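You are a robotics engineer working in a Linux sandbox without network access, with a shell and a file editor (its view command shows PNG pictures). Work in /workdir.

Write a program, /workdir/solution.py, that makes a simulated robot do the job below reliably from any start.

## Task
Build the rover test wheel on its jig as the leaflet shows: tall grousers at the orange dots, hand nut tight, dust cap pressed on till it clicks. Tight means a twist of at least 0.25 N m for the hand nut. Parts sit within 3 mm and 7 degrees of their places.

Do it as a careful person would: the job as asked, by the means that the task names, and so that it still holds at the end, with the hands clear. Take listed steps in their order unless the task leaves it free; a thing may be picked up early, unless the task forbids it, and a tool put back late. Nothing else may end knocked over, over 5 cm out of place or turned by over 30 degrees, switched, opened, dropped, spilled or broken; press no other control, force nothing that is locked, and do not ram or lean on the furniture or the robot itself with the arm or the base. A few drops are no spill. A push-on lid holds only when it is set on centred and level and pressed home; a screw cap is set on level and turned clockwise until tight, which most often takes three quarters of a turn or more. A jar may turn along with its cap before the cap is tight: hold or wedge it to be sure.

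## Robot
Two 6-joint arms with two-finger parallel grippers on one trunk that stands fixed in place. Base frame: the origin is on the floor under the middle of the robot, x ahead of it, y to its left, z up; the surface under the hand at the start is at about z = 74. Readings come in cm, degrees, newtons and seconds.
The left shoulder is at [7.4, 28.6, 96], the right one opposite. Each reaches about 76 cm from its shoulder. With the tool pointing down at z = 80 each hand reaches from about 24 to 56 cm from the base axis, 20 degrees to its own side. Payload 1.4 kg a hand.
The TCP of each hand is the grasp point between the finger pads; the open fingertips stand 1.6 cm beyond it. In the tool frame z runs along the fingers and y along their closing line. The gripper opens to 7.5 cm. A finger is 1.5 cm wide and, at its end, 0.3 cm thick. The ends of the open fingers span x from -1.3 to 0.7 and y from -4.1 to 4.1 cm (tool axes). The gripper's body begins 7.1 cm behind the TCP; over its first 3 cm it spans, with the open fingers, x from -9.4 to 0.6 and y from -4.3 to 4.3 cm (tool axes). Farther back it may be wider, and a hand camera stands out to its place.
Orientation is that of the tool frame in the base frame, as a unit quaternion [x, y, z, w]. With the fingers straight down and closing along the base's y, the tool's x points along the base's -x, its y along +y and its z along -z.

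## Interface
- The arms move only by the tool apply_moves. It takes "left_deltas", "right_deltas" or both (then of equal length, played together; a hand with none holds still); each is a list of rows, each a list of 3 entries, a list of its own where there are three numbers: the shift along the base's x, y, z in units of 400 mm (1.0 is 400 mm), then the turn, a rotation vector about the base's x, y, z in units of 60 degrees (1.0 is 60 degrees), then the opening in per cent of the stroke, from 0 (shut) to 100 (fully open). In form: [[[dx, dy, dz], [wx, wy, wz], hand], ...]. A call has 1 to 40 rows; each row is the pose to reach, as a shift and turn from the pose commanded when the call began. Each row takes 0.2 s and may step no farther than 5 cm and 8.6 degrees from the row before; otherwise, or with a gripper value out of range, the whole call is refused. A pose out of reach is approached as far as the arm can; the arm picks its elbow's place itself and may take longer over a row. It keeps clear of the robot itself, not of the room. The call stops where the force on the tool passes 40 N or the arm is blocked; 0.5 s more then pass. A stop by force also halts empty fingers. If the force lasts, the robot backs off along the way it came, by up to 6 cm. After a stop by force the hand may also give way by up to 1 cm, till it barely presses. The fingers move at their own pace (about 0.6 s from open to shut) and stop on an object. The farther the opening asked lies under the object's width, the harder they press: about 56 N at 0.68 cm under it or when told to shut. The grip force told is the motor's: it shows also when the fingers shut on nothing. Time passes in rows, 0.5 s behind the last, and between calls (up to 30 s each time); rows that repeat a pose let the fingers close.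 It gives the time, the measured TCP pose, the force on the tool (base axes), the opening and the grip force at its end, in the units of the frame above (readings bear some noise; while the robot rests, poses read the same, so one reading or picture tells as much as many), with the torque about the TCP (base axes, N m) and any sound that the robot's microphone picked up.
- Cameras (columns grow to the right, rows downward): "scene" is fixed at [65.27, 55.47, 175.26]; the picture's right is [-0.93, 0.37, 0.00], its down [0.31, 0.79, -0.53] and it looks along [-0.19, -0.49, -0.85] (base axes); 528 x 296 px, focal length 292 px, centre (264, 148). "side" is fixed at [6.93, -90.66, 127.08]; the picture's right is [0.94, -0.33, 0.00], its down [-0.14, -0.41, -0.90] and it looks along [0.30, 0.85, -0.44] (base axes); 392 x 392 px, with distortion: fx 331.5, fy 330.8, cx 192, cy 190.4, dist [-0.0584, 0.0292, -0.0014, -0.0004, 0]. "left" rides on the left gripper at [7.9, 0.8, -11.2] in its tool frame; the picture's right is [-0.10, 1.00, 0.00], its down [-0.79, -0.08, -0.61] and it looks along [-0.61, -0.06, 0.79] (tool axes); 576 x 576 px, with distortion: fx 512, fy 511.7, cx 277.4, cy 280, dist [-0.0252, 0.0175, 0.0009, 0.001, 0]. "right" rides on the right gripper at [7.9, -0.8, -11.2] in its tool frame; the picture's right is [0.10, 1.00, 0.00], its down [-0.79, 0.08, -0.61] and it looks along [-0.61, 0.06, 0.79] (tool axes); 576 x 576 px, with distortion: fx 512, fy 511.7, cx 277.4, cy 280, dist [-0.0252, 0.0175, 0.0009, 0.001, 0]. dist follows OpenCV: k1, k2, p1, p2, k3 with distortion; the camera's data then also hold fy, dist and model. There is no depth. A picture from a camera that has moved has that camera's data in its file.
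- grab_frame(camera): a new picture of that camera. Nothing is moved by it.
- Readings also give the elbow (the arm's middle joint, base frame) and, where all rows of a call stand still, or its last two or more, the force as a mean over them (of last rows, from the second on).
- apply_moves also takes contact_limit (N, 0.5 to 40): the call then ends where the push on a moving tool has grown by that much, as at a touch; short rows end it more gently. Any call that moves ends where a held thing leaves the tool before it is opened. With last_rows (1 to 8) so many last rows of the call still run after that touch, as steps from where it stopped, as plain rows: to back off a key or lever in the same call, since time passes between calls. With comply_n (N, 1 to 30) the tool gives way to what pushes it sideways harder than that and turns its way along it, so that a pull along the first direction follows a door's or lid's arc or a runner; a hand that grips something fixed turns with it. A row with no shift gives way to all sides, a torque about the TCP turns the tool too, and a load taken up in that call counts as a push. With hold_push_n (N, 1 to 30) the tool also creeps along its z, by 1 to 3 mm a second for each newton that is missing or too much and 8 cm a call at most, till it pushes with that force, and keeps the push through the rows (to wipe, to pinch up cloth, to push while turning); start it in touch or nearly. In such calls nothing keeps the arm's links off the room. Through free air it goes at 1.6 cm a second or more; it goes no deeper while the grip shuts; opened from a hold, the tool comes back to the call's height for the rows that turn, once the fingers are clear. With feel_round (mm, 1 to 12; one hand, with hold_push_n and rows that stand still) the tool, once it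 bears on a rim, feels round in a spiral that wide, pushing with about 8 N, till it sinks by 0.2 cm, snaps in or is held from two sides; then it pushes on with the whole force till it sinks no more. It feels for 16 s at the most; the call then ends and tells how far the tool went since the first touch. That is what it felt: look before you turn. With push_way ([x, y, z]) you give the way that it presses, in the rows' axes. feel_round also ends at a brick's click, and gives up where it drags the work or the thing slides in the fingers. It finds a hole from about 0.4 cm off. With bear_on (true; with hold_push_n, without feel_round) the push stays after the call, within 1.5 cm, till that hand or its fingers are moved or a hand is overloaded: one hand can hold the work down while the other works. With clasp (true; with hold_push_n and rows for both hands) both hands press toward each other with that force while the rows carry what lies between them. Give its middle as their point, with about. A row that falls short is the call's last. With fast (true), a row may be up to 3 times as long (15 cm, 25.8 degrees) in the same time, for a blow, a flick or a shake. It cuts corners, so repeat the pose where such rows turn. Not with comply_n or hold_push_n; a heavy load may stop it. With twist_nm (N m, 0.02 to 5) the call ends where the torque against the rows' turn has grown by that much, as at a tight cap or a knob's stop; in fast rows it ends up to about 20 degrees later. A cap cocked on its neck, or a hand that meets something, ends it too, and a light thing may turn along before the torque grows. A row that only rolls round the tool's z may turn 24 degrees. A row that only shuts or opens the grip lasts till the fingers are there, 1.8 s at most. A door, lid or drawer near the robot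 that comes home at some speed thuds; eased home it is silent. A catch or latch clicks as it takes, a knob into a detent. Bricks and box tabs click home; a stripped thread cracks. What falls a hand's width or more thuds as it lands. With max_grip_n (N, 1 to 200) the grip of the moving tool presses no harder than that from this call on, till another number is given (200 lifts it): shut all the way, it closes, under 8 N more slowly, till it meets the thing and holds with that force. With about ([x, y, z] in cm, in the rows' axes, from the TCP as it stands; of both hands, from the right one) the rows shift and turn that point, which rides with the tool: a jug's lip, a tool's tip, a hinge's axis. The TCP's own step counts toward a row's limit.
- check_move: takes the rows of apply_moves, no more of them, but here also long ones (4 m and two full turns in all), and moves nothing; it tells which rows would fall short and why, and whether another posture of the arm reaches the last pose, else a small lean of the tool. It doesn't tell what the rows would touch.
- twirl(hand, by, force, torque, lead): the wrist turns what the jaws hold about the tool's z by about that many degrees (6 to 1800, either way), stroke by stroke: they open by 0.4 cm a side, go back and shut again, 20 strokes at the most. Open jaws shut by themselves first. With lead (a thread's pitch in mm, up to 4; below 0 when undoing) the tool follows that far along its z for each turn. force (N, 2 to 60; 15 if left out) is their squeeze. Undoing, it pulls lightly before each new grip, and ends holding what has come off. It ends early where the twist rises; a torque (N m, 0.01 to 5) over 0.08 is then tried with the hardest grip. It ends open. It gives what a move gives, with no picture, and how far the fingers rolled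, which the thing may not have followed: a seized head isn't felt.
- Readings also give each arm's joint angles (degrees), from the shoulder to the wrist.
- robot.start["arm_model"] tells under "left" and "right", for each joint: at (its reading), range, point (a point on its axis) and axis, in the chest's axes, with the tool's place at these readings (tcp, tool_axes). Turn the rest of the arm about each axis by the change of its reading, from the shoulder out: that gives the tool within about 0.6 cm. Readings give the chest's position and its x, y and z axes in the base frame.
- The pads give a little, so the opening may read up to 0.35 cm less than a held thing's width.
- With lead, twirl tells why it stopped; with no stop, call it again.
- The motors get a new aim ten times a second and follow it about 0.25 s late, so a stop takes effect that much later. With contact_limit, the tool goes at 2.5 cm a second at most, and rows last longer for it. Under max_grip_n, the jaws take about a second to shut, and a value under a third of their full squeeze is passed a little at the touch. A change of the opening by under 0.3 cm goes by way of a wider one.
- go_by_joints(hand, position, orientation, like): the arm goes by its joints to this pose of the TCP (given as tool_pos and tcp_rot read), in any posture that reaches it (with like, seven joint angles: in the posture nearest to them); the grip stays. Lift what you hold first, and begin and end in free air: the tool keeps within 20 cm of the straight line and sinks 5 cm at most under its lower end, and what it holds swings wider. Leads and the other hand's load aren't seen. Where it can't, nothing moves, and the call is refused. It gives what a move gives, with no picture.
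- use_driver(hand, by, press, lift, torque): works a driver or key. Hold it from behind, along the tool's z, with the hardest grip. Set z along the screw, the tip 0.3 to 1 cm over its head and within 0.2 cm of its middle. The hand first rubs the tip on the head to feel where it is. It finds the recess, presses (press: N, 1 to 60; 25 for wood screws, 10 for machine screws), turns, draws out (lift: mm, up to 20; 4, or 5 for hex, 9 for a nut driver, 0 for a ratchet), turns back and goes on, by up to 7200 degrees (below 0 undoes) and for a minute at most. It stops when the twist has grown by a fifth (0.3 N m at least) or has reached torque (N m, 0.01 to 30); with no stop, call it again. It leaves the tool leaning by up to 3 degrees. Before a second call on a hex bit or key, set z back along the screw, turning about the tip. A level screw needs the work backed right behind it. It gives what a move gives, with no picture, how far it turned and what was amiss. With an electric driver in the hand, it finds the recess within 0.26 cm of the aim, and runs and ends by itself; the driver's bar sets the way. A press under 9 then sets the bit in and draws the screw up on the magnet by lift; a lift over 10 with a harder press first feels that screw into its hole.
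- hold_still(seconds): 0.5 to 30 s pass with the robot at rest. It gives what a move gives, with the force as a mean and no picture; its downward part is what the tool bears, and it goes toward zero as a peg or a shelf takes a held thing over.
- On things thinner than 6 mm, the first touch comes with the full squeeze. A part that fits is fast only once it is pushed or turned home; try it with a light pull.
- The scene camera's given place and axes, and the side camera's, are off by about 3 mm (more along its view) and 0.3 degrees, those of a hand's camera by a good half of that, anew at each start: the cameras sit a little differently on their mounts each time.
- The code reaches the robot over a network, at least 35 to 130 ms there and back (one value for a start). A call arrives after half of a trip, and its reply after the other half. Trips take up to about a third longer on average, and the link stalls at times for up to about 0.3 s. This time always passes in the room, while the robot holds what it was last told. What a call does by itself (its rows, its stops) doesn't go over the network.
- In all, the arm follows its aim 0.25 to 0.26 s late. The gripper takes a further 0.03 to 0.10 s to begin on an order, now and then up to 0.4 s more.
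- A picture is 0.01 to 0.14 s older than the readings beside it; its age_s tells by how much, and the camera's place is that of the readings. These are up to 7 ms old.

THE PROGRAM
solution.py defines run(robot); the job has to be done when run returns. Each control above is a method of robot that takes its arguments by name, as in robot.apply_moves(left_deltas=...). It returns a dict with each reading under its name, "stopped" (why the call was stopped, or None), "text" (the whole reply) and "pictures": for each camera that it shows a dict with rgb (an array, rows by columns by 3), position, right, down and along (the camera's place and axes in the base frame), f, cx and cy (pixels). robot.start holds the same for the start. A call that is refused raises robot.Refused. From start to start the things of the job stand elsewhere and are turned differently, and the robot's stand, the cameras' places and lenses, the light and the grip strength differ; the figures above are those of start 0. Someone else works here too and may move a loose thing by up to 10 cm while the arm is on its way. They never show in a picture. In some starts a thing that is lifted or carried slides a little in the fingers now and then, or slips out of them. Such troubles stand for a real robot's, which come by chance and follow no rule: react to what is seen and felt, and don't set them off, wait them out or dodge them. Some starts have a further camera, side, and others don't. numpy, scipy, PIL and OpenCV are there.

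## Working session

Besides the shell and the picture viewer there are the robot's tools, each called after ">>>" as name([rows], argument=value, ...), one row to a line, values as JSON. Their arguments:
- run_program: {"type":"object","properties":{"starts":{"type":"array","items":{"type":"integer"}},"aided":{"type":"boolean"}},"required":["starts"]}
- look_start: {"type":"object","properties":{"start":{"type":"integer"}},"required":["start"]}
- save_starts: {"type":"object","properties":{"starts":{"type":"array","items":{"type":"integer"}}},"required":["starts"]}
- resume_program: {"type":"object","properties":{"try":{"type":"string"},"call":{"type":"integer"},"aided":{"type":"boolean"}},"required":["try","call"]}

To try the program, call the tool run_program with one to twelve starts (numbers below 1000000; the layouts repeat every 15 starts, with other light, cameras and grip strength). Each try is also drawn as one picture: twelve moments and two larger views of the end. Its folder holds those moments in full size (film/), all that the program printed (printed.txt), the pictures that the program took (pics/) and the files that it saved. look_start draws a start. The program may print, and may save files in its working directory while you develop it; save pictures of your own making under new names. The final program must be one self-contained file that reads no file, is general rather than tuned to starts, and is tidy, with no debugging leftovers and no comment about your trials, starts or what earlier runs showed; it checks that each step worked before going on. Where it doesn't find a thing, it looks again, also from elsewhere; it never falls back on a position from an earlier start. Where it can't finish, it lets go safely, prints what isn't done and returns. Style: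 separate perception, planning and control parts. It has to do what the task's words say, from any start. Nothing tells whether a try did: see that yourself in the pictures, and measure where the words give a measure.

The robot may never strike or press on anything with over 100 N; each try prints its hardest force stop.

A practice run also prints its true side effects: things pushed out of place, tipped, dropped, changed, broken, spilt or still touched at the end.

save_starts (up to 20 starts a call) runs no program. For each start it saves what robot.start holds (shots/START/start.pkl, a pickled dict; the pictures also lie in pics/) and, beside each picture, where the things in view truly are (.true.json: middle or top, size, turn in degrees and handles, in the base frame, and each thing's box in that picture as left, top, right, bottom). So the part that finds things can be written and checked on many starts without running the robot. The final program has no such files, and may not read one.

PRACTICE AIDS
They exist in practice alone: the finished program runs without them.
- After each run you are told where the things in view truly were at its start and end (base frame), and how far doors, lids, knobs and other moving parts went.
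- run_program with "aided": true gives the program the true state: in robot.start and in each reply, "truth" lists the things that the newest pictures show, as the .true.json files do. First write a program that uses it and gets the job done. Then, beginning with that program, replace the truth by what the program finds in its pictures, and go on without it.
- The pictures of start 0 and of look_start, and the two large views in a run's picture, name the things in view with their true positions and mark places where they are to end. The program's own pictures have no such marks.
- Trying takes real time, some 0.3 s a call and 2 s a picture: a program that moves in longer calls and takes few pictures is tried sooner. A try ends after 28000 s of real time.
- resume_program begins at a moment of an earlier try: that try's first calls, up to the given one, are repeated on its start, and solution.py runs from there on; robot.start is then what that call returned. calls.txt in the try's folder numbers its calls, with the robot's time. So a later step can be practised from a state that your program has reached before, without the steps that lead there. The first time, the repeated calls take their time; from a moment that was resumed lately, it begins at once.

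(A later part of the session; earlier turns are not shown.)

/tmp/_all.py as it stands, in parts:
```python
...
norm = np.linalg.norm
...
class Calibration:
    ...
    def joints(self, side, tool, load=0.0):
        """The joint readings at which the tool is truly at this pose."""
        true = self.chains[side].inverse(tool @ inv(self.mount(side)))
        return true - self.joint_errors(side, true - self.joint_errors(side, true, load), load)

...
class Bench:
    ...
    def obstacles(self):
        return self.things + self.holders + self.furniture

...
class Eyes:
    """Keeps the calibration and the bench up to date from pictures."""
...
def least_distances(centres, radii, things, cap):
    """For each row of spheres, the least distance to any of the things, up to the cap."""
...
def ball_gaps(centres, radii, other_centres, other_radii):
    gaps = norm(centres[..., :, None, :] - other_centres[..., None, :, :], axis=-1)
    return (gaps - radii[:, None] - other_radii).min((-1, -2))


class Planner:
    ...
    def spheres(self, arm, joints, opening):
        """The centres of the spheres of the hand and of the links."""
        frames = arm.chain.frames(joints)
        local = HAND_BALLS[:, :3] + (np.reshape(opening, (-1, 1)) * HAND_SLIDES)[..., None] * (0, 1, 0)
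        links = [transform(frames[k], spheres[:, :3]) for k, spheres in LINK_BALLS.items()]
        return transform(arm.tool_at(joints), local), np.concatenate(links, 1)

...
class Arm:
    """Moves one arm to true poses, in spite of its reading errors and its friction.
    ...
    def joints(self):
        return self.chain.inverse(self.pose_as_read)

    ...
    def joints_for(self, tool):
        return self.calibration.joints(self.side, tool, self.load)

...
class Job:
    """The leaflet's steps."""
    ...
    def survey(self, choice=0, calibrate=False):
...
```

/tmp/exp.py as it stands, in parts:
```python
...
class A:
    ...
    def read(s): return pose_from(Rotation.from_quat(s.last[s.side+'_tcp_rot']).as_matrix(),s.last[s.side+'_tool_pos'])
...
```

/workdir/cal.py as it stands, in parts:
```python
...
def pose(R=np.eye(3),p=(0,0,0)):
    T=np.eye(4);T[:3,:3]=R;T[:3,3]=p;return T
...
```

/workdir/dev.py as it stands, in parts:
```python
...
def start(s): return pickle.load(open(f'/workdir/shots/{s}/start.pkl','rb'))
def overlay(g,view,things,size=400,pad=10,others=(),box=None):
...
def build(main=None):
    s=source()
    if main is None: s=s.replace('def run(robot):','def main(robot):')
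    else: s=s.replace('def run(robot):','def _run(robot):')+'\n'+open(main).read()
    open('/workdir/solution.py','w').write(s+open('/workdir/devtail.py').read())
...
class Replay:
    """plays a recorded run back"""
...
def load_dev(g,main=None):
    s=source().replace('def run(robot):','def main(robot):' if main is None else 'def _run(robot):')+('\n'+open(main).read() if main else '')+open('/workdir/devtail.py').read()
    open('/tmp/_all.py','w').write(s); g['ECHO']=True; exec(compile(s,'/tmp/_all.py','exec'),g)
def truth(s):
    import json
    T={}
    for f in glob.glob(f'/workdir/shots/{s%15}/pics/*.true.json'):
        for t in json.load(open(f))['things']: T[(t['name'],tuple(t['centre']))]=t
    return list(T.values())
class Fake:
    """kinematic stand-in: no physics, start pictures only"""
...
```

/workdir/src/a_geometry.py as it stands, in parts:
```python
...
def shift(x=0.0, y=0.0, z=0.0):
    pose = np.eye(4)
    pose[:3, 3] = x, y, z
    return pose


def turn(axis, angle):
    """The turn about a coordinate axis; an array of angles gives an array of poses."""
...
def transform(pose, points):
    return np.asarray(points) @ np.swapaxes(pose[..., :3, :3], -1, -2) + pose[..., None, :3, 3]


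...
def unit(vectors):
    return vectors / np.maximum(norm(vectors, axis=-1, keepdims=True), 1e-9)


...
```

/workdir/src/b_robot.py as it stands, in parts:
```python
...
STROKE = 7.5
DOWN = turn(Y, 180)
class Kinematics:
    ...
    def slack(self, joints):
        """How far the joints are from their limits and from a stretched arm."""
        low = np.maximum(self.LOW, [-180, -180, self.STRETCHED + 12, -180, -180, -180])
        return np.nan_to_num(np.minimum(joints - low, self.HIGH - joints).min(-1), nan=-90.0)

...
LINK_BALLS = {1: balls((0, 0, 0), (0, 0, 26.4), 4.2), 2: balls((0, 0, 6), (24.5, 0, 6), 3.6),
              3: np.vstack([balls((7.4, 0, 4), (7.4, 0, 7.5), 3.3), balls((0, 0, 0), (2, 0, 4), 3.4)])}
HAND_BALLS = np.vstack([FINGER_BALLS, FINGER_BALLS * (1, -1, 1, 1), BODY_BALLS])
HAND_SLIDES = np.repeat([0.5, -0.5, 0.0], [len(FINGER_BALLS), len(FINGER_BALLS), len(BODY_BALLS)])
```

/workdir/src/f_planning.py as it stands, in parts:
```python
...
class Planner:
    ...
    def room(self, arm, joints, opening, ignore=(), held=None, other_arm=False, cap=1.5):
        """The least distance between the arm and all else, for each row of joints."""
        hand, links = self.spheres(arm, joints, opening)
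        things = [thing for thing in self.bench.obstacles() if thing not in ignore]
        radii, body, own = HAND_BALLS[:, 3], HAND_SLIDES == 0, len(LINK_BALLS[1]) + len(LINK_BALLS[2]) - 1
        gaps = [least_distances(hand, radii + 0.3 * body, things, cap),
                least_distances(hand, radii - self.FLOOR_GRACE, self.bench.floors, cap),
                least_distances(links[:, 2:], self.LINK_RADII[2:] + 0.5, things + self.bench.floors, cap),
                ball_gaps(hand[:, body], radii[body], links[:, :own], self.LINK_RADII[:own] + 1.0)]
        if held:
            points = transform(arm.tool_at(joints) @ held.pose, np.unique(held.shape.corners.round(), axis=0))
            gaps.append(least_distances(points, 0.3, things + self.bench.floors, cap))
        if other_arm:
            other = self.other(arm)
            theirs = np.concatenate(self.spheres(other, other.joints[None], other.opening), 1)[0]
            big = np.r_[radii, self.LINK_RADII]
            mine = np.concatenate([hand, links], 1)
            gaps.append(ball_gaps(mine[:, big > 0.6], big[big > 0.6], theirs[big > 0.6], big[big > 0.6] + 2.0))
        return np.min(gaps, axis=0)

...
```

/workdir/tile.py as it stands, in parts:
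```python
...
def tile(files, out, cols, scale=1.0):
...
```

```bash
cd /workdir && cat src/g_control.py src/h_task.py dev.py devtail.py /tmp/m.py
```

```text
# ======================================================================================
# Control
# ======================================================================================

class Link:
    """The connection to the robot, with its latest readings."""

    def __init__(self, robot):
        self.robot, self.readings = robot, dict(robot.start)

    def call(self, name, **arguments):
        try:
            reply = getattr(self.robot, name)(**arguments)
        except self.robot.Refused as refusal:
            raise Trouble(f"the robot refused: {refusal}") from refusal
        self.readings.update(reply)
        return reply

    def picture(self, camera):
        return self.call("grab_frame", camera=camera)["pictures"][camera]


class Arm:
    """Moves one arm to true poses, in spite of its reading errors and its friction.

    Joints stick, so each move ends with a run-up in which every joint turns the same way as it
    does in the descent that may follow; the lag behind the command is then known.
    """

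    FRICTION = np.array([0.16, 0.38, 0.1, 0.1, 0.3, 0.17])
    RUN_UP, RUN_UP_HEIGHT = np.array([0.7, 0.5, 0.0, 0.0, 1.0, 0.9]), 0.7
    ROW_LENGTH, ROW_TURN, MOST_ROWS = 4.6, 8.0, 40

    def __init__(self, link, side, calibration):
        self.link, self.side, self.calibration = link, side, calibration
        self.chain = calibration.chains[side]
        self.command = self.joints
        self.camera = self.camera_as_read = inv(self.pose_as_read) @ View(link.readings["pictures"][side]).pose
        self.asked_opening, self.held, self.lag = STROKE, None, np.zeros(6)

    def reading(self, name):
        return self.link.readings[f"{self.side}_{name}"]

    @property
    def pose_as_read(self):
        return pose_from(Rotation.from_quat(self.reading("tcp_rot")).as_matrix(), self.reading("tool_pos"))

    @property
    def joints(self):
        return self.chain.inverse(self.pose_as_read)

    @property
    def opening(self):
        return float(self.reading("grip_width"))

    @property
    def load(self):
        return self.held.shape.weight if self.held else 0.0

    @property
    def tool(self):
        return self.tool_at(self.joints)

    def tool_at(self, joints):
        return self.calibration.tool(self.side, joints, self.load)

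    def joints_for(self, tool):
        return self.calibration.joints(self.side, tool, self.load)

    def reachable(self, tools):
        joints = self.joints_for(np.asarray(tools))
        if self.chain.slack(joints).min() < 0.5:
            raise Trouble(f"a pose is out of the {self.side} arm's reach")
        return joints

    def look(self):
        """A picture from the hand's camera, placed as well as is known."""
        view = HandView(self.link.picture(self.side), self.side, self.joints, self.camera, self.opening, self.load)
        self.calibration.move_on(self.side, view.joints)
        self.calibration.place(view)
        return view

    def play(self, commands, openings=None, **options):
        """Sends joint commands as rows. Gives why the robot stopped, or None."""
        openings = np.broadcast_to(self.asked_opening if openings is None else openings, len(commands))
        for first in range(0, len(commands), self.MOST_ROWS):
            some = slice(first, first + self.MOST_ROWS)
            start, poses = self.chain.forward(self.command), self.chain.forward(np.array(commands[some]))
            turns = Rotation.from_matrix(poses[:, :3, :3] @ start[:3, :3].T).as_rotvec(degrees=True)
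            rows = [[((pose - start)[:3, 3] / 40).tolist(), (spin / 60).tolist(),
                     float(np.clip(100 * opening / STROKE, 0, 100))]
                    for pose, spin, opening in zip(poses, turns, openings[some])]
            reply = self.link.call("apply_moves", **{f"{self.side}_deltas": rows}, **options)
            self.command, self.asked_opening = np.array(commands[some][-1]), float(openings[some][-1])
            stopped = reply["stopped"] or ("out of reach" if "out of reach" in reply["text"] else None)
            if stopped:
                self.command = self.joints
                return stopped
        return None

    def timed(self, path, lengths):
        """Rows along a path of joints, no longer than the lengths given for its points."""
        poses = self.chain.forward(path)
        steps = inv(poses[:-1]) @ poses[1:]
        lengths = np.broadcast_to(np.minimum(lengths, self.ROW_LENGTH), len(path))[1:]
        turns = Rotation.from_matrix(steps[:, :3, :3]).magnitude() / RAD
        efforts = np.max([norm(steps[:, :3, 3], axis=1) / lengths, turns / np.minimum(self.ROW_TURN, 3 * lengths),
                          np.abs(np.diff(path, axis=0)).max(1) / 10], axis=0)
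        total = np.append(0, np.cumsum(efforts + 1e-9))
        marks = np.linspace(0, total[-1], 1 + math.ceil(total[-1]))[1:]
        return list(np.transpose([np.interp(marks, total, column) for column in path.T]))

    def run_up(self, goal):
        """The joints from which the goal is approached, and the lag with which it is then reached."""
        down = self.chain.inverse(shift(z=-0.2) @ self.chain.forward(goal)) - goal
        ways = np.where(down < -0.002, -1.0, 1.0)
        return goal - down * self.RUN_UP_HEIGHT / 0.2 - ways * self.RUN_UP, ways * self.FRICTION

    def go(self, goal, path=None, lengths=ROW_LENGTH, opening=None, onward=()):
        """Goes along the path, if one is given, to the goal joints, and on through the onward ones."""
        start, self.lag = self.run_up(goal)
        rows = []
        if path is not None:
            shares = np.linspace(0, 1, len(path))[:, None] ** 3
            rows = self.timed(path + (self.command - path[0]) * (1 - shares) + (start - goal) * shares, lengths)
        else:
            rows = self.timed(np.linspace(self.command, start, 5), 2.0)
        rows += [start] + [start + share * (goal + self.lag - start) for share in (0.45, 0.8, 1.0)]
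        rows += [joints + self.lag for joints in onward]
        self.free_move(rows, opening)

    def free_move(self, rows, opening=None):
        stopped = self.play(rows, opening)
        if stopped:
            raise Trouble(f"the {self.side} arm was stopped: {stopped}")
        self.command = self.joints + self.lag

    def straight(self, start, end, step):
        """Joints along a straight line of the tool, the last step shorter."""
        way = max(distance(start, end), norm(offset(inv(start) @ end)[3:]) / 6)
        count = max(1, math.ceil(way / step))
        shares = [(k + 1) / count for k in range(count - 1)] + ([1 - 0.3 / count] if way > 0.8 else []) + [1.0]
        return list(self.reachable([blend(start, end, share) for share in shares]))

    def lift(self, height, opening=None):
        """Goes straight up, as far as the arm reaches."""
        tool = self.tool
        joints = self.joints_for(np.array([shift(z=z) @ tool for z in np.linspace(0, height, 8)[1:]]))
        joints = joints[np.cumprod(self.chain.slack(joints) > 1) > 0]
        self.lag = self.lag * (1, -1, -1, -1, 1, 1)
        if len(joints):
            path = np.vstack([self.command, joints + self.lag])
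            self.free_move(self.timed(path, np.linspace(0.6, 3.0, len(path))), opening)

    def push(self, way, step=0.6, **options):
        """Moves the command by a shift, whatever the tool meets. Gives how far the tool went."""
        before, start = self.tool, self.tool_at(self.command - self.lag)
        rows = self.straight(start, shift(*way) @ start, step)
        self.play([joints + self.lag for joints in rows], **options)
        return self.tool[:3, 3] - before[:3, 3]

    def set_opening(self, opening, rows=1):
        openings = np.linspace(self.opening, opening, rows + 1)[1:]
        self.play([self.command] * rows, openings)


# ======================================================================================
# The task
# ======================================================================================

class Job:
    """The leaflet's steps."""

    def __init__(self, robot):
        self.link = Link(robot)
        jig_pose = self.rough_jig_pose()
        self.calibration = Calibration(robot.start, jig_pose)
        self.bench = Bench(jig_pose)
        self.eyes = Eyes(self.calibration, self.bench)
        self.arms = [Arm(self.link, side, self.calibration) for side in SIDES]
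        self.planner = Planner(self.bench, self.arms)
        self.wanted = {SPACER: 1, DRUM: 1, TALL: 5, SHORT: 5, COVER: 1, WASHER: 1, NUT: 1, CAP: 1}

    def rough_jig_pose(self):
        chart = Chart((22, 78), (-40, 40), 0.5)
        pictures = self.link.readings["pictures"]
        for camera in ("scene", "left", "right", "side"):
            if camera in pictures:
                guesses = guess_flat(View(pictures[camera]), JIG, chart, MAT_Z, count=1)
                if guesses and guesses[0][0] > 0.55:
                    return guesses[0][1]
        raise Trouble("the jig is not to be seen")

    # ----- getting about

    def travel(self, arm, tool, opening=None, ignore=(), onward=()):
        """Takes a hand to a pose by a free way, with the other arm out of the way."""
        self.park(self.planner.other(arm))
        self.go(arm, arm.reachable(tool), opening, ignore, onward)

    def go(self, arm, goal, opening=None, ignore=(), onward=()):
        width = arm.opening if opening is None else max(opening, arm.opening)
        path, room = self.planner.route(arm, goal, width, ignore)
        arm.go(goal, path, np.maximum(1.4 * room, 1.5), opening, onward)

    def park(self, arm):
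        home = np.array([20.0 * SIDES[arm.side], 2, -2, 75, 0, 0])
        if norm(arm.joints - home) > 10:
            self.go(arm, home)

    def look_at(self, arm, point, away, choice=0, **wishes):
        """A view of a point; later choices look from other sides."""
        tools = self.planner.viewpoints(arm, np.array(point, float), away, **wishes)
        if not len(tools):
            return None
        if choice:
            tools = self.planner.spread_out(arm, tools[:25], choice + 1)
        self.travel(arm, tools[min(choice, len(tools) - 1)], None if arm.held else STROKE)
        return arm.look()

    # ----- getting to know the bench

    def calibrate(self, arm):
        """Learns an arm's errors from views of the bare jig. Gives the views."""
        tools = self.planner.viewpoints(arm, self.bench.jig.pose[:3, 3] + (0, 0, 4), 31, tilt=-20)
        tools = tools[tools[:, 2, 3] > MAT_Z + STUD_TOP + 4]
        views, sighted, camera = [], 0, None
        for tool in self.planner.spread_out(arm, tools[:60], 4):
            self.travel(arm, tool, STROKE)
            view = arm.look()
            if camera is None:
                camera = camera_on_hand(view)
                arm.camera = view.camera = arm.camera if camera is None else camera
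                self.calibration.place(view)
            sighted += self.eyes.sight_jig(view)
            views.append(view)
        if sighted < 2:
            raise Trouble(f"the {arm.side} hand's camera does not find the jig")
        return views

    def sweep(self, arm, choice=0):
        """Views of this arm's half of the bench."""
        x, y = self.bench.jig.pose[:2, 3]
        sign, views = SIDES[arm.side], []
        for ahead, aside in ((-19, 10), (0, 20), (-1, 39), (-19, 32)):
            view = self.look_at(arm, (x + ahead, y + sign * aside, MAT_Z), 37, choice, tilt=5, heading=0)
            if view:
                for shape in (DRUM, COVER):
                    fit = self.eyes.spot_flat(view, shape) if self.wanted[shape] else None
                    if fit and fit.seen > 0.5 and fit.support > 0.6:
                        self.eyes.learn_level(view, fit)
                views.append(view)
        return views

    def survey(self, choice=0, calibrate=False):
        views = []
        for arm in self.arms[::-1]:
            views += (self.calibrate(arm) if calibrate else []) + self.sweep(arm, choice)
        for view in views:
            self.calibration.place(view)
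        self.eyes.reseat()
        self.eyes.take_stock(views, self.wanted)
import glob,pickle,sys
def source(parts='abcdefghij'):
    return ''.join(open(f).read() for f in sorted(glob.glob('/workdir/src/*.py')) if f.split('/')[-1][0] in parts)
def load(g,parts='abcdefghij'):
    open('/tmp/_all.py','w').write(source(parts)); exec(compile(source(parts),'/tmp/_all.py','exec'),g)
    g['np'].set_printoptions(precision=2,suppress=True,linewidth=170)
def start(s): return pickle.load(open(f'/workdir/shots/{s}/start.pkl','rb'))
def overlay(g,view,things,size=400,pad=10,others=(),box=None):
    import numpy as np, cv2
    P=[];F=[]
    for t in things:
        pts,found,n,sg,seen=g['match_edges'](view,t,[*view.hand,*others],2)
        u=view.project(g['transform'](t.pose,pts)); P.append(u); F.append(np.nan_to_num(np.linalg.norm(found-u,axis=1),nan=9)<1)
    P=np.vstack(P) if P else np.zeros((0,2)); F=np.concatenate(F) if F else []
    if box is not None: c,h=np.array(box[:2],float),box[2]
    elif len(P): c=(P.min(0)+P.max(0))/2; h=(P.max(0)-P.min(0)).max()/2+pad
    else: c,h=np.array([288,288.]),288
    z=size/(2*h); M=np.array([[z,0,size/2-z*c[0]],[0,z,size/2-z*c[1]]])
    im=cv2.warpAffine((255*(np.clip(view.image[:,:,::-1],0,255)/255)**.8).astype('uint8'),M,(size,size),flags=cv2.INTER_CUBIC)
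    for u,f in zip(P,F): cv2.circle(im,tuple(np.round((M@np.r_[u,1])*16).astype(int).tolist()),16,(0,255,0) if f else (255,0,255),-1,cv2.LINE_AA,4)
    return im
def build(main=None):
    s=source()
    if main is None: s=s.replace('def run(robot):','def main(robot):')
    else: s=s.replace('def run(robot):','def _run(robot):')+'\n'+open(main).read()
    open('/workdir/solution.py','w').write(s+open('/workdir/devtail.py').read())
class Done(BaseException): pass
class Replay:
    """plays a recorded run back"""
    class Refused(Exception): pass
    def __init__(s,run,upto=10**9):
        s.start,s.log=pickle.load(open(f'/workdir/runs/{run}/log.pkl','rb')); s.k=0; s.upto=upto
        s.pics=[f for f in sorted(glob.glob(f'/workdir/runs/{run}/pics/*.png'),key=lambda f:int(f.split('/')[-1].split('_')[0])) if not f.split('/')[-1].startswith('000_')]; s.p=0
    def __getattr__(s,name):
        def call(**kw):
            import cv2,copy
            if s.k>=min(len(s.log),s.upto): raise Done()
            n,k,r=s.log[s.k]
            if n!=name: print('replay diverges at',s.k,n,name); raise Done()
            s.k+=1; r=copy.deepcopy(r)
            for c,p in r['pictures'].items():
                assert c in s.pics[s.p]; p['rgb']=cv2.imread(s.pics[s.p])[:,:,::-1].copy(); s.p+=1
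            return r
        return call
def load_dev(g,main=None):
    s=source().replace('def run(robot):','def main(robot):' if main is None else 'def _run(robot):')+('\n'+open(main).read() if main else '')+open('/workdir/devtail.py').read()
    open('/tmp/_all.py','w').write(s); g['ECHO']=True; exec(compile(s,'/tmp/_all.py','exec'),g)
def truth(s):
    import json
    T={}
    for f in glob.glob(f'/workdir/shots/{s%15}/pics/*.true.json'):
        for t in json.load(open(f))['things']: T[(t['name'],tuple(t['centre']))]=t
    return list(T.values())
class Fake:
    """kinematic stand-in: no physics, start pictures only"""
    class Refused(Exception): pass
    def __init__(s,g,st): s.g=g; s.start=st; s.r=dict(st); s.t=0; s.rows=0
    def apply_moves(s,**kw):
        g=s.g; np=g['np']; R=g['Rotation']
        for side in ('left','right'):
            rows=kw.get(side+'_deltas')
            if rows:
                P=np.array([[0,0,0]]+[r[0] for r in rows])*40; W=R.from_rotvec(np.array([[0,0,0]]+[r[1] for r in rows])*60,degrees=True)
                assert len(rows)<=40 and np.linalg.norm(np.diff(P,axis=0),axis=1).max()<=5 and np.degrees((W[1:]*W[:-1].inv()).magnitude()).max()<=8.6,(np.diff(P,axis=0),np.degrees((W[1:]*W[:-1].inv()).magnitude()))
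                s.r[side+'_tool_pos']=list(s.r[side+'_tool_pos']+P[-1]); s.r[side+'_tcp_rot']=list((W[-1]*R.from_quat(s.r[side+'_tcp_rot'])).as_quat()); s.r[side+'_grip_width']=rows[-1][2]*.075
                s.t+=.2*len(rows)+.6
        return dict(s.r,stopped=None,text='',time=s.t,pictures={})
    def grab_frame(s,camera): return dict(pictures={camera:s.start['pictures'][camera]},text='',stopped=None)


# ---------------------------------------------------------------- development only
import pickle, time, traceback
np.set_printoptions(precision=2, suppress=True, linewidth=170)
LOG = []
def note(*a):
    s = ' '.join(f'{x:.2f}' if isinstance(x, float) else str(x) for x in a)
    s = f'[{len(LOG)} t{LOG[-1][2].get("time", 0) if LOG else 0:.0f} cpu{time.process_time():.0f}] ' + s
    if globals().get('ECHO'): print(s)
    else: open('notes.txt', 'a').write(s + '\n')
class Logged:
    def __init__(s, robot):
        s.robot, s.start, s.Refused, s.t = robot, robot.start, robot.Refused, 0
    def __getattr__(s, name):
        def call(**kw):
            r = getattr(s.robot, name)(**kw); s.t = r.get('time', s.t)
            slim = dict(r, time=s.t, pictures={c: {k: v for k, v in p.items() if k != 'rgb'} for c, p in r.get('pictures', {}).items()})
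            LOG.append((name, kw, slim))
            if r.get('stopped') or 'out of reach' in r['text']: note('STOP', r.get('stopped'), [l for l in r['text'].split('\n') if 'out of reach' in l][:1])
            snd = [l for l in r['text'].split('\n') if 'sound' in l or 'heard' in l]
            if snd: note('SOUND', snd)
            return r
        return call
def run(robot):
    try: main(Logged(robot))
    except Exception: print(traceback.format_exc()[-900:]); note(traceback.format_exc())
    finally:
        if not globals().get('ECHO'): pickle.dump((robot.start, LOG), open('log.pkl', 'wb'))
def main(robot):
    job=Job(robot); job.survey(calibrate=True)
    for t in job.bench.loose: note(t.shape.name,t.middle,yaw_of(t.pose),tilt_of(t.pose))
```

```bash
cd /workdir && cat > /tmp/t1.py <<'E'
import dev
dev.load_dev(globals(),'/tmp/m.py')
job=Job(dev.Fake(globals(),dev.start(0)))
P=job.planner; arm=job.arms[1]
print(job.bench.jig.pose[:3,3], arm.joints)
point=job.bench.jig.pose[:3,3]+(0,0,4); away=31
bearing = math.degrees(math.atan2(*(point - arm.chain.base[:3, 3])[1::-1]))
tools=[]
for swing, lean, scale in itertools.product(range(-80, 81, 20), np.arange(-45, 31, 7.5), (0.7, 0.85, 1, 1.2)):
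    tool = turn(Z, bearing + swing) @ turn(Y, lean) @ DOWN
    seen = transform(tool @ arm.camera, [unit(np.array([0, -0.3, 1])) * away * scale])[0]
    tools.append(shift(*(point - seen)) @ tool)
tools=np.array(tools); joints=arm.joints_for(tools)
good = np.flatnonzero((arm.chain.slack(joints) > 6) & (tools[:, 2, 3] > P.CLUTTER_TOP + 3))
print(len(tools),len(good))
hand, links = P.spheres(arm, joints[good], STROKE)
things=job.bench.obstacles(); cap=4
radii, body, own = HAND_BALLS[:, 3], HAND_SLIDES == 0, len(LINK_BALLS[1]) + len(LINK_BALLS[2]) - 1
gaps = [least_distances(hand, radii + 0.3 * body, things, cap),
                least_distances(hand, radii - P.FLOOR_GRACE, job.bench.floors, cap),
                least_distances(links[:, 2:], P.LINK_RADII[2:] + 0.5, things + job.bench.floors, cap),
                ball_gaps(hand[:, body], radii[body], links[:, :own], P.LINK_RADII[:own] + 1.0)]
for g in gaps: print(np.percentile(g,[0,25,50,75,100]))
print(len(LINK_BALLS[1]),len(LINK_BALLS[2]),len(LINK_BALLS[3]))
E
python /tmp/t1.py 2>&1 | tail -20 || true; cd /workdir && PYTHONPATH=/workdir python /tmp/t1.py
```

```text
[45. -2. 75.] [27.11  9.2  -2.31 83.11  0.26 26.91]
396 168
[1.7  3.32 4.   4.   4.  ]
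[4. 4. 4. 4. 4.]
[4. 4. 4. 4. 4.]
[-0.19  0.44  1.01  1.53  2.14]
6 7 5Traceback (most recent call last):
  File "/tmp/t1.py", line 2, in <module>
    dev.load_dev(globals(),'/tmp/m.py')
    ~~~~~~~~~~~~^^^^^^^^^^^^^^^^^^^^^^^
  File "/workdir/dev.py", line 47, in load_dev
    open('/tmp/_all.py','w').write(s); g['ECHO']=True; exec(compile(s,'/tmp/_all.py','exec'),g)
                                                       ~~~~^^^^^^^^^^^^^^^^^^^^^^^^^^^^^^^^^^^^
  File "/tmp/_all.py", line 9, in <module>
    import cv2
ModuleNotFoundError: No module named 'cv2'
```

```bash
cd /workdir && python - <<'E'
import re
p='src/f_planning.py'; s=open(p).read()
s=s.replace("""        radii, body, own = HAND_BALLS[:, 3], HAND_SLIDES == 0, len(LINK_BALLS[1]) + len(LINK_BALLS[2]) - 1
""","""        radii, body, own = HAND_BALLS[:, 3], HAND_SLIDES == 0, len(LINK_BALLS[1]) + len(LINK_BALLS[2]) - 1
        head = body & (HAND_BALLS[:, Z] > -13)
""")
s=s.replace("""ball_gaps(hand[:, body], radii[body], links[:, :own], self.LINK_RADII[:own] + 1.0)]""","""2 * ball_gaps(hand[:, head], radii[head], links[:, :own], self.LINK_RADII[:own] + 1.0)]""")
open(p,'w').write(s)
E
cat > /tmp/t1.py <<'E'
import dev,time
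dev.load_dev(globals(),'/tmp/m.py')
Eyes.sight_jig=lambda s,v:True; Eyes.spot_flat=lambda *a:None; Eyes.take_stock=lambda *a:None
for s in range(15):
    f=dev.Fake(globals(),dev.start(s)); t=time.process_time()
    job=Job(f)
    n=[0]; lk=Arm.look
    def look(self,lk=lk): n[0]+=1; return lk(self)
    Arm.look=look
    job.survey(calibrate=True); Arm.look=lk
    print(s,job.bench.jig.pose[:2,3],n,f.t,time.process_time()-t)
E
python /tmp/t1.py
```

```text
0 [45. -2.] [16] 50.6 1.933600121
1 [56.  9.] [16] 50.4 1.7673059099999997
2 [55.5 -6.5] [16] 47.80000000000001 1.911311177
3 [45.  -7.5] [16] 51.0 2.375445438
4 [45.  -1.5] [16] 50.8 2.395629093
5 [51. -1.] [16] 49.20000000000001 2.0898498510000003
6 [46.   3.5] [16] 50.0 1.777039492
7 [50.5  8. ] [16] 48.4 1.6822596810000015
8 [45. -1.] [16] 50.400000000000006 2.0024089210000007
9 [50.5  8.5] [16] 49.8 1.9911482039999981
10 [51.5 -6. ] [16] 48.60000000000001 1.9070230099999996
11 [55.  4.] [16] 47.599999999999994 2.2151502070000006
12 [50.   4.5] [16] 48.2 2.373109122999999
13 [50. -2.] [16] 49.20000000000001 2.2737479030000003
14 [45.  12.5] [16] 49.800000000000004 2.306607705000001
```

```bash
cd /workdir && python -c "import dev; dev.build('/tmp/m.py')"
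```

```text
(no output)
```

>>> run_program(starts=[0,1,3,5])

```text
start 0: the program ran to its end; ended at 60 s after 34 calls; force stops 0; side effects: none; picture: runs/009_start0/film.png
truly, at the start (base frame, cm): hub spacer middle [29.5, -0.6, 75.8], turned -131.0 degrees; wheel drum middle [46.6, 38.4, 78.0], turned -111.0 degrees; tall grouser middle [26.5, 8.8, 77.8], turned -94.0 degrees; short grouser middle [32.4, -12.1, 77.8], turned 113.0 degrees; tall grouser middle [35.7, 17.1, 77.8], turned 169.0 degrees; short grouser middle [32.6, -19.2, 77.8], turned -139.0 degrees; tall grouser middle [23.0, 22.8, 76.8], turned 69.0 degrees; short grouser middle [29.7, -22.8, 77.8], turned -180.0 degrees; tall grouser middle [31.6, 25.6, 77.8], turned -67.0 degrees; short grouser middle [24.0, -26.2, 77.8], turned -171.0 degrees; tall grouser middle [32.3, 33.1, 77.8], turned -7.0 degrees; short grouser middle [32.9, -37.7, 77.8], turned -88.0 degrees; wheel cover middle [47.0, -36.3, 75.8], turned -90.0 degrees; thick washer middle [53.0, -20.3, 76.3], turned -90.0 degrees; hand nut middle [41.3, -20.1, 75.9], turned 11.0 degrees; dust cap middle [38.0, 11.7, 75.8], turned 94.0 degrees
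truly, at the end (base frame, cm): hub spacer middle [29.5, -0.6, 75.8], turned -131.0 degrees; wheel drum middle [46.6, 38.4, 78.0], turned -111.0 degrees; tall grouser middle [26.5, 8.8, 77.8], turned -94.0 degrees; short grouser middle [32.4, -12.1, 77.8], turned 113.0 degrees; tall grouser middle [35.7, 17.1, 77.8], turned 169.0 degrees; short grouser middle [32.6, -19.2, 77.8], turned -139.0 degrees; tall grouser middle [23.0, 22.8, 76.8], turned 69.0 degrees; short grouser middle [29.7, -22.8, 77.8], turned -180.0 degrees; tall grouser middle [31.6, 25.6, 77.8], turned -67.0 degrees; short grouser middle [24.0, -26.2, 77.8], turned -171.0 degrees; tall grouser middle [32.3, 33.1, 77.8], turned -7.0 degrees; short grouser middle [32.9, -37.7, 77.8], turned -88.0 degrees; wheel cover middle [47.0, -36.3, 75.8], turned -90.0 degrees; thick washer middle [53.0, -20.3, 76.3], turned -90.0 degrees; hand nut middle [41.3, -20.1, 75.9], turned 11.0 degrees; dust cap middle [38.0, 11.7, 75.8], turned 94.0 degrees

start 1: the program ran to its end; ended at 61 s after 34 calls; force stops 0; side effects: none; picture: runs/009_start1/film.png
truly, at the start (base frame, cm): hub spacer middle [65.1, 22.5, 75.8], turned 98.0 degrees; wheel drum middle [49.8, 50.8, 78.0], turned 166.0 degrees; tall grouser middle [32.8, 19.5, 76.8], turned -86.0 degrees; short grouser middle [36.4, -2.8, 77.8], turned -18.0 degrees; tall grouser middle [39.2, 23.7, 77.8], turned -180.0 degrees; short grouser middle [37.6, -7.9, 77.8], turned 101.0 degrees; tall grouser middle [45.1, 25.8, 77.8], turned -75.0 degrees; short grouser middle [39.7, -12.8, 77.8], turned -180.0 degrees; tall grouser middle [43.8, 33.0, 77.8], turned -116.0 degrees; short grouser middle [31.0, -21.5, 74.5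], turned -70.0 degrees; tall grouser middle [34.7, 45.5, 77.8], turned -90.0 degrees; short grouser middle [40.6, -27.6, 77.8], turned 23.0 degrees; wheel cover middle [53.3, -33.7, 75.8], turned 99.0 degrees; thick washer middle [63.0, -10.3, 76.3], turned -90.0 degrees; hand nut middle [56.1, -14.8, 75.9], turned 18.0 degrees; dust cap middle [51.0, 22.7, 75.8], turned 172.0 degrees
truly, at the end (base frame, cm): hub spacer middle [65.1, 22.5, 75.8], turned 98.0 degrees; wheel drum middle [49.8, 50.8, 78.0], turned 166.0 degrees; tall grouser middle [32.8, 19.5, 76.8], turned -86.0 degrees; short grouser middle [36.4, -2.8, 77.8], turned -18.0 degrees; tall grouser middle [39.2, 23.7, 77.8], turned -180.0 degrees; short grouser middle [37.6, -7.9, 77.8], turned 101.0 degrees; tall grouser middle [45.1, 25.8, 77.8], turned -75.0 degrees; short grouser middle [39.7, -12.8, 77.8], turned -180.0 degrees; tall grouser middle [43.8, 33.0, 77.8], turned -116.0 degrees; short grouser middle [31.0, -21.5, 74.5], turned -70.0 degrees; tall grouser middle [34.7, 45.5, 77.8], turned -90.0 degrees; short grouser middle [40.6, -27.6, 77.8], turned 23.0 degrees; wheel cover middle [53.3, -33.7, 75.8], turned 99.0 degrees; thick washer middle [63.0, -10.3, 76.3], turned -90.0 degrees; hand nut middle [56.1, -14.8, 75.9], turned 18.0 degrees; dust cap middle [51.0, 22.7, 75.8], turned 172.0 degrees

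start 3: the program ran to its end; ended at 62 s after 34 calls; force stops 0; side effects: none; picture: runs/009_start3/film.png
truly, at the start (base frame, cm): hub spacer middle [30.5, -3.4, 75.8], turned -103.0 degrees; wheel drum middle [42.0, 36.3, 78.0], turned 2.0 degrees; tall grouser middle [27.9, 5.2, 77.8], turned -136.0 degrees; short grouser middle [20.7, -18.0, 74.5], turned -89.0 degrees; tall grouser middle [32.8, 11.9, 77.8], turned 62.0 degrees; short grouser middle [20.7, -28.9, 74.5], turned -44.0 degrees; tall grouser middle [26.7, 13.7, 77.8], turned -29.0 degrees; short grouser middle [24.5, -32.0, 77.8], turned -69.0 degrees; tall grouser middle [35.1, 19.8, 77.8], turned 39.0 degrees; short grouser middle [22.5, -36.7, 76.8], turned 45.0 degrees; tall grouser middle [26.5, 27.5, 77.8], turned 57.0 degrees; short grouser middle [29.2, -42.6, 77.8], turned 176.0 degrees; wheel cover middle [44.7, -40.7, 75.8], turned 169.0 degrees; thick washer middle [53.0, -25.3, 76.3], turned -90.0 degrees; hand nut middle [37.1, -24.0, 75.9], turned 164.0 degrees; dust cap middle [39.9, 14.5, 75.8], turned 24.0 degrees
truly, at the end (base frame, cm): hub spacer middle [30.5, -3.4, 75.8], turned -103.0 degrees; wheel drum middle [42.0, 36.3, 78.0], turned 2.0 degrees; tall grouser middle [27.9, 5.2, 77.8], turned -136.0 degrees; short grouser middle [20.7, -18.0, 74.5], turned -89.0 degrees; tall grouser middle [32.8, 11.9, 77.8], turned 62.0 degrees; short grouser middle [20.7, -28.9, 74.5], turned -44.0 degrees; tall grouser middle [26.7, 13.7, 77.8], turned -29.0 degrees; short grouser middle [24.5, -32.0, 77.8], turned -69.0 degrees; tall grouser middle [35.1, 19.8, 77.8], turned 39.0 degrees; short grouser middle [22.5, -36.7, 76.8], turned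 45.0 degrees; tall grouser middle [26.5, 27.5, 77.8], turned 57.0 degrees; short grouser middle [29.2, -42.6, 77.8], turned 176.0 degrees; wheel cover middle [44.7, -40.7, 75.8], turned 169.0 degrees; thick washer middle [53.0, -25.3, 76.3], turned -90.0 degrees; hand nut middle [37.1, -24.0, 75.9], turned 164.0 degrees; dust cap middle [39.9, 14.5, 75.8], turned 24.0 degrees

start 5: the program ran to its end; ended at 61 s after 34 calls; force stops 0; side effects: none; picture: runs/009_start5/film.png
truly, at the start (base frame, cm): hub spacer middle [29.7, 35.5, 75.8], turned -125.0 degrees; wheel drum middle [50.1, 39.4, 78.0], turned 10.0 degrees; tall grouser middle [34.1, 1.4, 77.8], turned -105.0 degrees; short grouser middle [33.9, -6.7, 77.8], turned 44.0 degrees; tall grouser middle [33.4, 14.7, 77.8], turned -125.0 degrees; short grouser middle [38.1, -16.6, 77.8], turned 113.0 degrees; tall grouser middle [25.4, 21.5, 75.5], turned 151.0 degrees; short grouser middle [32.3, -20.3, 77.8], turned 171.0 degrees; tall grouser middle [38.8, 20.7, 77.8], turned 155.0 degrees; short grouser middle [32.1, -25.8, 77.8], turned -139.0 degrees; tall grouser middle [30.6, 26.5, 77.8], turned -168.0 degrees; short grouser middle [32.3, -38.5, 77.8], turned -34.0 degrees; wheel cover middle [49.9, -38.1, 75.8], turned -54.0 degrees; thick washer middle [58.0, -20.3, 76.3], turned -90.0 degrees; hand nut middle [48.8, -17.6, 75.9], turned 24.0 degrees; dust cap middle [40.9, 16.3, 75.8], turned 15.0 degrees
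truly, at the end (base frame, cm): hub spacer middle [29.7, 35.5, 75.8], turned -125.0 degrees; wheel drum middle [50.1, 39.4, 78.0], turned 10.0 degrees; tall grouser middle [34.1, 1.4, 77.8], turned -105.0 degrees; short grouser middle [33.9, -6.7, 77.8], turned 44.0 degrees; tall grouser middle [33.4, 14.7, 77.8], turned -125.0 degrees; short grouser middle [38.1, -16.6, 77.8], turned 113.0 degrees; tall grouser middle [25.4, 21.5, 75.5], turned 151.0 degrees; short grouser middle [32.3, -20.3, 77.8], turned 171.0 degrees; tall grouser middle [38.8, 20.7, 77.8], turned 155.0 degrees; short grouser middle [32.1, -25.8, 77.8], turned -139.0 degrees; tall grouser middle [30.6, 26.5, 77.8], turned -168.0 degrees; short grouser middle [32.3, -38.5, 77.8], turned -34.0 degrees; wheel cover middle [49.9, -38.1, 75.8], turned -54.0 degrees; thick washer middle [58.0, -20.3, 76.3], turned -90.0 degrees; hand nut middle [48.8, -17.6, 75.9], turned 24.0 degrees; dust cap middle [40.9, 16.3, 75.8], turned 15.0 degrees
```

```bash
cd /workdir; ls runs | tail -5
```

```text
008_start0
009_start0
009_start1
009_start3
009_start5
```

```bash
cd /workdir && cat > cmp.py <<'E'
import dev,sys,re,numpy as np
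def compare(things,s,yaw_of=None):
    T=[t for t in dev.truth(s)]
    names={'washer':'thick washer'}
    left=[t for t in T if any(k in t['name'] for k in('grouser','spacer','drum','cover','washer','nut','cap'))]
    for name,mid,yaw,tilt in things:
        c=[t for t in left if t['name']==names.get(name,name)]
        if not c: print('  EXTRA',name,mid); continue
        t=min(c,key=lambda t:np.linalg.norm(np.array(t['centre'])-mid)); d=mid-np.array(t['centre'])
        if np.linalg.norm(d)<3: left.remove(t)
        print('  %-14s'%name,np.round(mid,1),'err',np.round(d,2),'yaw %.0f/%s tilt %.0f'%(yaw,t.get('turn',t.get('yaw')),tilt))
    for t in left: print('  MISSING',t['name'],t['centre'])
if __name__=='__main__':
    for r in sys.argv[1:]:
        s=int(r.split('start')[1]); L=[]
        for l in open(f'runs/{r}/notes.txt'):
            m=re.match(r'\[.*?\] (.*?) \[(.*?)\] (\S+) (\S+)$',l)
            if m: L.append((m[1],np.array(m[2].split(),float),float(m[3]),float(m[4])))
            else: print(l.rstrip())
        print(r,l[:20]); compare(L,s)
E
python -c "
import dev; print(dev.truth(0)[:3])"; python cmp.py 009_start0 009_start1 009_start3 009_start5; ls -la --time-style=full-iso runs/009_start*/log.pkl
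```

```text
[{'name': 'hub spacer', 'centre': [29.5, -0.6, 75.8], 'size': [5.0, 5.0, 1.6], 'yaw': -131.0, 'tilt': 0, 'foot_top_z': [75.0, 76.6], 'box': [157, 33, 233, 115]}, {'name': 'wheel drum', 'centre': [46.6, 38.4, 78.0], 'size': [18.0, 17.4, 6.0], 'yaw': -111.0, 'tilt': 0, 'foot_top_z': [75.0, 81.0], 'box': [565, 212, 579, 288]}, {'name': 'tall grouser', 'centre': [26.5, 8.8, 77.8], 'size': [3.0, 1.4, 5.6], 'yaw': -94.0, 'tilt': 0, 'foot_top_z': [75.0, 80.5], 'box': [308, -3, 370, 41]}]
009_start0 [34 t60 cpu37] hand 
  wheel drum     [46.  39.6 77.8] err [-0.58  1.21 -0.21] yaw 52/-111.0 tilt 0
  wheel cover    [ 47.7 -35.8  75.5] err [ 0.67  0.47 -0.33] yaw 1/-90.0 tilt 0
  washer         [ 53.4 -19.3  76.3] err [ 0.45  0.99 -0.03] yaw -0/-90.0 tilt 0
  tall grouser   [32.1 34.  77.8] err [-0.22  0.91 -0.04] yaw -6/-7.0 tilt 0
  tall grouser   [35.6 17.6 77.7] err [-0.1   0.49 -0.07] yaw 170/169.0 tilt 0
  tall grouser   [26.6  8.9 77.7] err [ 0.05  0.11 -0.06] yaw -93/-94.0 tilt 1
  tall grouser   [31.4 26.4 77.8] err [-0.18  0.83 -0.05] yaw -66/-67.0 tilt 0
  tall grouser   [22.8 23.6 76.8] err [-0.22  0.78 -0.05] yaw 70/69.0 tilt 0
  short grouser  [ 33.  -18.8  77.8] err [ 0.4   0.37 -0.04] yaw -138/-139.0 tilt 0
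  short grouser  [ 32.8 -11.4  77.8] err [ 0.4   0.68 -0.03] yaw 112/113.0 tilt 0
  short grouser  [ 24.5 -25.6  77.7] err [ 0.5   0.63 -0.07] yaw -170/-171.0 tilt 0
  short grouser  [ 33.7 -37.3  77.8] err [ 0.76  0.42 -0.03] yaw -88/-88.0 tilt 0
  short grouser  [ 30.1 -22.1  77.8] err [ 0.4   0.68 -0.03] yaw -178/-180.0 tilt 0
  dust cap       [37.9 12.2 75.8] err [-0.07  0.53  0.01] yaw 9/94.0 tilt 0
  hub spacer     [29.9  0.5 75.7] err [ 0.38  1.12 -0.13] yaw 0/-131.0 tilt 0
  hand nut       [ 41.8 -19.5  75.7] err [ 0.46  0.56 -0.17] yaw -8/11.0 tilt 0
009_start1 [34 t61 cpu37] hand 
  wheel drum     [48.5 52.3 77.8] err [-1.3   1.54 -0.18] yaw 41/166.0 tilt 0
  wheel cover    [ 54.4 -32.5  75.4] err [ 1.13  1.23 -0.41] yaw 47/99.0 tilt 1
  washer         [63.4 -8.2 76.2] err [ 0.43  2.05 -0.11] yaw 0/-90.0 tilt 0
  tall grouser   [43.1 34.2 77.8] err [-0.68  1.17 -0.03] yaw -113/-116.0 tilt 0
  tall grouser   [33.6 46.4 77.8] err [-1.08  0.95 -0.02] yaw -88/-90.0 tilt 0
  tall grouser   [32.6 20.1 76.8] err [-0.22  0.58 -0.03] yaw -83/-86.0 tilt 0
  tall grouser   [38.9 24.5 77.8] err [-0.33  0.81 -0.03] yaw -178/-180.0 tilt 0
  tall grouser   [44.6 27.1 77.8] err [-0.48  1.27 -0.03] yaw -72/-75.0 tilt 0
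  short grouser  [ 41.8 -26.5  77.8] err [ 1.17  1.12 -0.03] yaw 22/23.0 tilt 0
  short grouser  [38.2 -6.6 77.8] err [ 0.56  1.25 -0.05] yaw 97/101.0 tilt 0
  short grouser  [36.8 -1.6 77.7] err [ 0.43  1.16 -0.12] yaw -16/-18.0 tilt 0
  short grouser  [ 31.9 -20.8  74.5] err [ 0.91  0.68 -0.02] yaw -68/-70.0 tilt 90
  short grouser  [ 40.3 -11.8  77.8] err [ 0.56  1.05 -0.05] yaw -175/-180.0 tilt 0
  dust cap       [50.5 24.2 75.8] err [-0.53  1.49  0.04] yaw 1/172.0 tilt 0
  hub spacer     [64.5 23.9 75.7] err [-0.6   1.42 -0.12] yaw -4/98.0 tilt 0
  hand nut       [ 56.6 -13.3  75.9] err [0.52 1.52 0.01] yaw -3/18.0 tilt 0
009_start3 [34 t62 cpu36] hand 
  wheel drum     [41.2 36.2 77.7] err [-0.84 -0.08 -0.3 ] yaw 20/2.0 tilt 1
  wheel cover    [ 43.8 -41.   75.8] err [-0.95 -0.32 -0.02] yaw 43/169.0 tilt 0
  washer         [ 52.  -25.6  76.2] err [-0.95 -0.25 -0.12] yaw -3/-90.0 tilt 0
  tall grouser   [25.8 13.5 77.7] err [-0.94 -0.16 -0.06] yaw -30/-29.0 tilt 0
  tall grouser   [34.1 19.6 77.8] err [-1.03 -0.22 -0.04] yaw 39/39.0 tilt 0
  tall grouser   [31.8 11.9 77.8] err [-1.02  0.04 -0.03] yaw 62/62.0 tilt 0
  tall grouser   [25.6 27.4 77.7] err [-0.93 -0.1  -0.08] yaw 57/57.0 tilt 1
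  tall grouser   [26.8  4.9 77.7] err [-1.12 -0.26 -0.06] yaw -138/-136.0 tilt 1
  short grouser  [ 28.2 -43.1  77.8] err [-1.01 -0.5  -0.03] yaw 180/176.0 tilt 0
  short grouser  [ 20.2 -17.9  74.4] err [-0.47  0.08 -0.05] yaw -87/-89.0 tilt 90
  short grouser  [ 23.7 -32.   77.8] err [-0.8  -0.02 -0.03] yaw -68/-69.0 tilt 0
  short grouser  [ 19.9 -29.   74.4] err [-0.78 -0.08 -0.07] yaw -44/-44.0 tilt 90
  dust cap       [39.  14.3 75.8] err [-0.93 -0.17  0.04] yaw 1/24.0 tilt 0
  hub spacer     [29.9 -3.5 75.7] err [-0.63 -0.08 -0.13] yaw 0/-103.0 tilt 0
  hand nut       [ 36.2 -24.1  75.8] err [-0.89 -0.11 -0.1 ] yaw 1/164.0 tilt 0
  MISSING short grouser [22.5, -36.7, 76.8]
009_start5 [34 t61 cpu37] hand 
  wheel drum     [50.2 40.3 77.8] err [ 0.07  0.9  -0.24] yaw 29/10.0 tilt 0
  wheel cover    [ 51.2 -37.9  75.5] err [ 1.25  0.24 -0.26] yaw 37/-54.0 tilt 0
  washer         [ 59.  -19.4  76.3] err [ 0.98  0.94 -0.03] yaw -0/-90.0 tilt 0
  tall grouser   [31.  26.9 77.8] err [ 0.38  0.38 -0.03] yaw -168/-168.0 tilt 1
  tall grouser   [39.5 20.6 77.8] err [ 0.74 -0.09  0.01] yaw 148/155.0 tilt 0
  tall grouser   [34.2 14.7 77.7] err [ 0.78  0.03 -0.07] yaw -125/-125.0 tilt 0
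  tall grouser   [35.   2.  77.8] err [ 0.91  0.58 -0.03] yaw -109/-105.0 tilt 0
  tall grouser   [25.8 21.9 75.5] err [0.39 0.37 0.  ] yaw -118/151.0 tilt 90
  short grouser  [ 39.1 -15.9  77.8] err [ 1.01  0.66 -0.04] yaw 115/113.0 tilt 0
  short grouser  [ 33.3 -19.8  77.8] err [ 1.04  0.51 -0.03] yaw 171/171.0 tilt 0
  short grouser  [34.8 -6.  77.7] err [ 0.94  0.68 -0.07] yaw 45/44.0 tilt 0
  short grouser  [ 33.6 -38.2  77.8] err [ 1.33  0.32 -0.02] yaw -32/-34.0 tilt 0
  short grouser  [ 33.2 -25.5  77.8] err [ 1.12  0.27 -0.03] yaw -137/-139.0 tilt 0
  dust cap       [41.6 16.4 75.8] err [0.75 0.05 0.03] yaw 0/15.0 tilt 0
  hand nut       [ 50.  -17.2  75.8] err [ 1.16  0.43 -0.15] yaw -4/24.0 tilt 0
  MISSING hub spacer [29.7, 35.5, 75.8]
-rw-r--r-- 1 agent agent 2982179 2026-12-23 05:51:35.699602335 +0000 runs/009_start0/log.pkl
-rw-r--r-- 1 agent agent 2982174 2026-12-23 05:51:32.719419839 +0000 runs/009_start1/log.pkl
-rw-r--r-- 1 agent agent 2982095 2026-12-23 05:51:27.969241932 +0000 runs/009_start3/log.pkl
-rw-r--r-- 1 agent agent 2981594 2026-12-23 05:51:34.101559434 +0000 runs/009_start5/log.pkl
```

```bash
cd /workdir && cat > /tmp/t2.py <<'E'
import dev,sys,tile
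dev.load_dev(globals(),'/tmp/m.py')
run=sys.argv[1]
V=[]
ts=Eyes.take_stock
def take(s,views,wanted): V.extend(views); ts(s,views,wanted)
Eyes.take_stock=take
job=Job(dev.Replay(run)); job.survey(calibrate=True)
tile.tile([dev.overlay(globals(),v,job.bench.things,size=380,box=(288,288,288)) for v in V],'v/a.png',4,1)
E
cat tile.py; python /tmp/t2.py 009_start3 2>&1 | tail -3
```

```text
import sys, cv2, numpy as np
def tile(files, out, cols, scale=1.0):
    ims=[cv2.imread(f) if isinstance(f,str) else f for f in files]
    ims=[cv2.resize(i,None,fx=scale,fy=scale,interpolation=cv2.INTER_CUBIC if scale>1 else cv2.INTER_AREA) for i in ims]
    h=max(i.shape[0] for i in ims); w=max(i.shape[1] for i in ims)
    rows=(len(ims)+cols-1)//cols
    o=np.zeros((rows*h,cols*w,3),np.uint8)
    for k,i in enumerate(ims):
        o[(k//cols)*h:(k//cols)*h+i.shape[0],(k%cols)*w:(k%cols)*w+i.shape[1]]=i
    cv2.imwrite(out,o)
if __name__=='__main__':
    tile(sys.argv[4:],sys.argv[1],int(sys.argv[2]),float(sys.argv[3]))
  return edge[shows, :3], found[shows], normals[shows], (features != "any")[shows], shows.mean()
numpy/_core/_methods.py:144: RuntimeWarning: invalid value encountered in scalar divide
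  ret = ret.dtype.type(ret / rcount)
```

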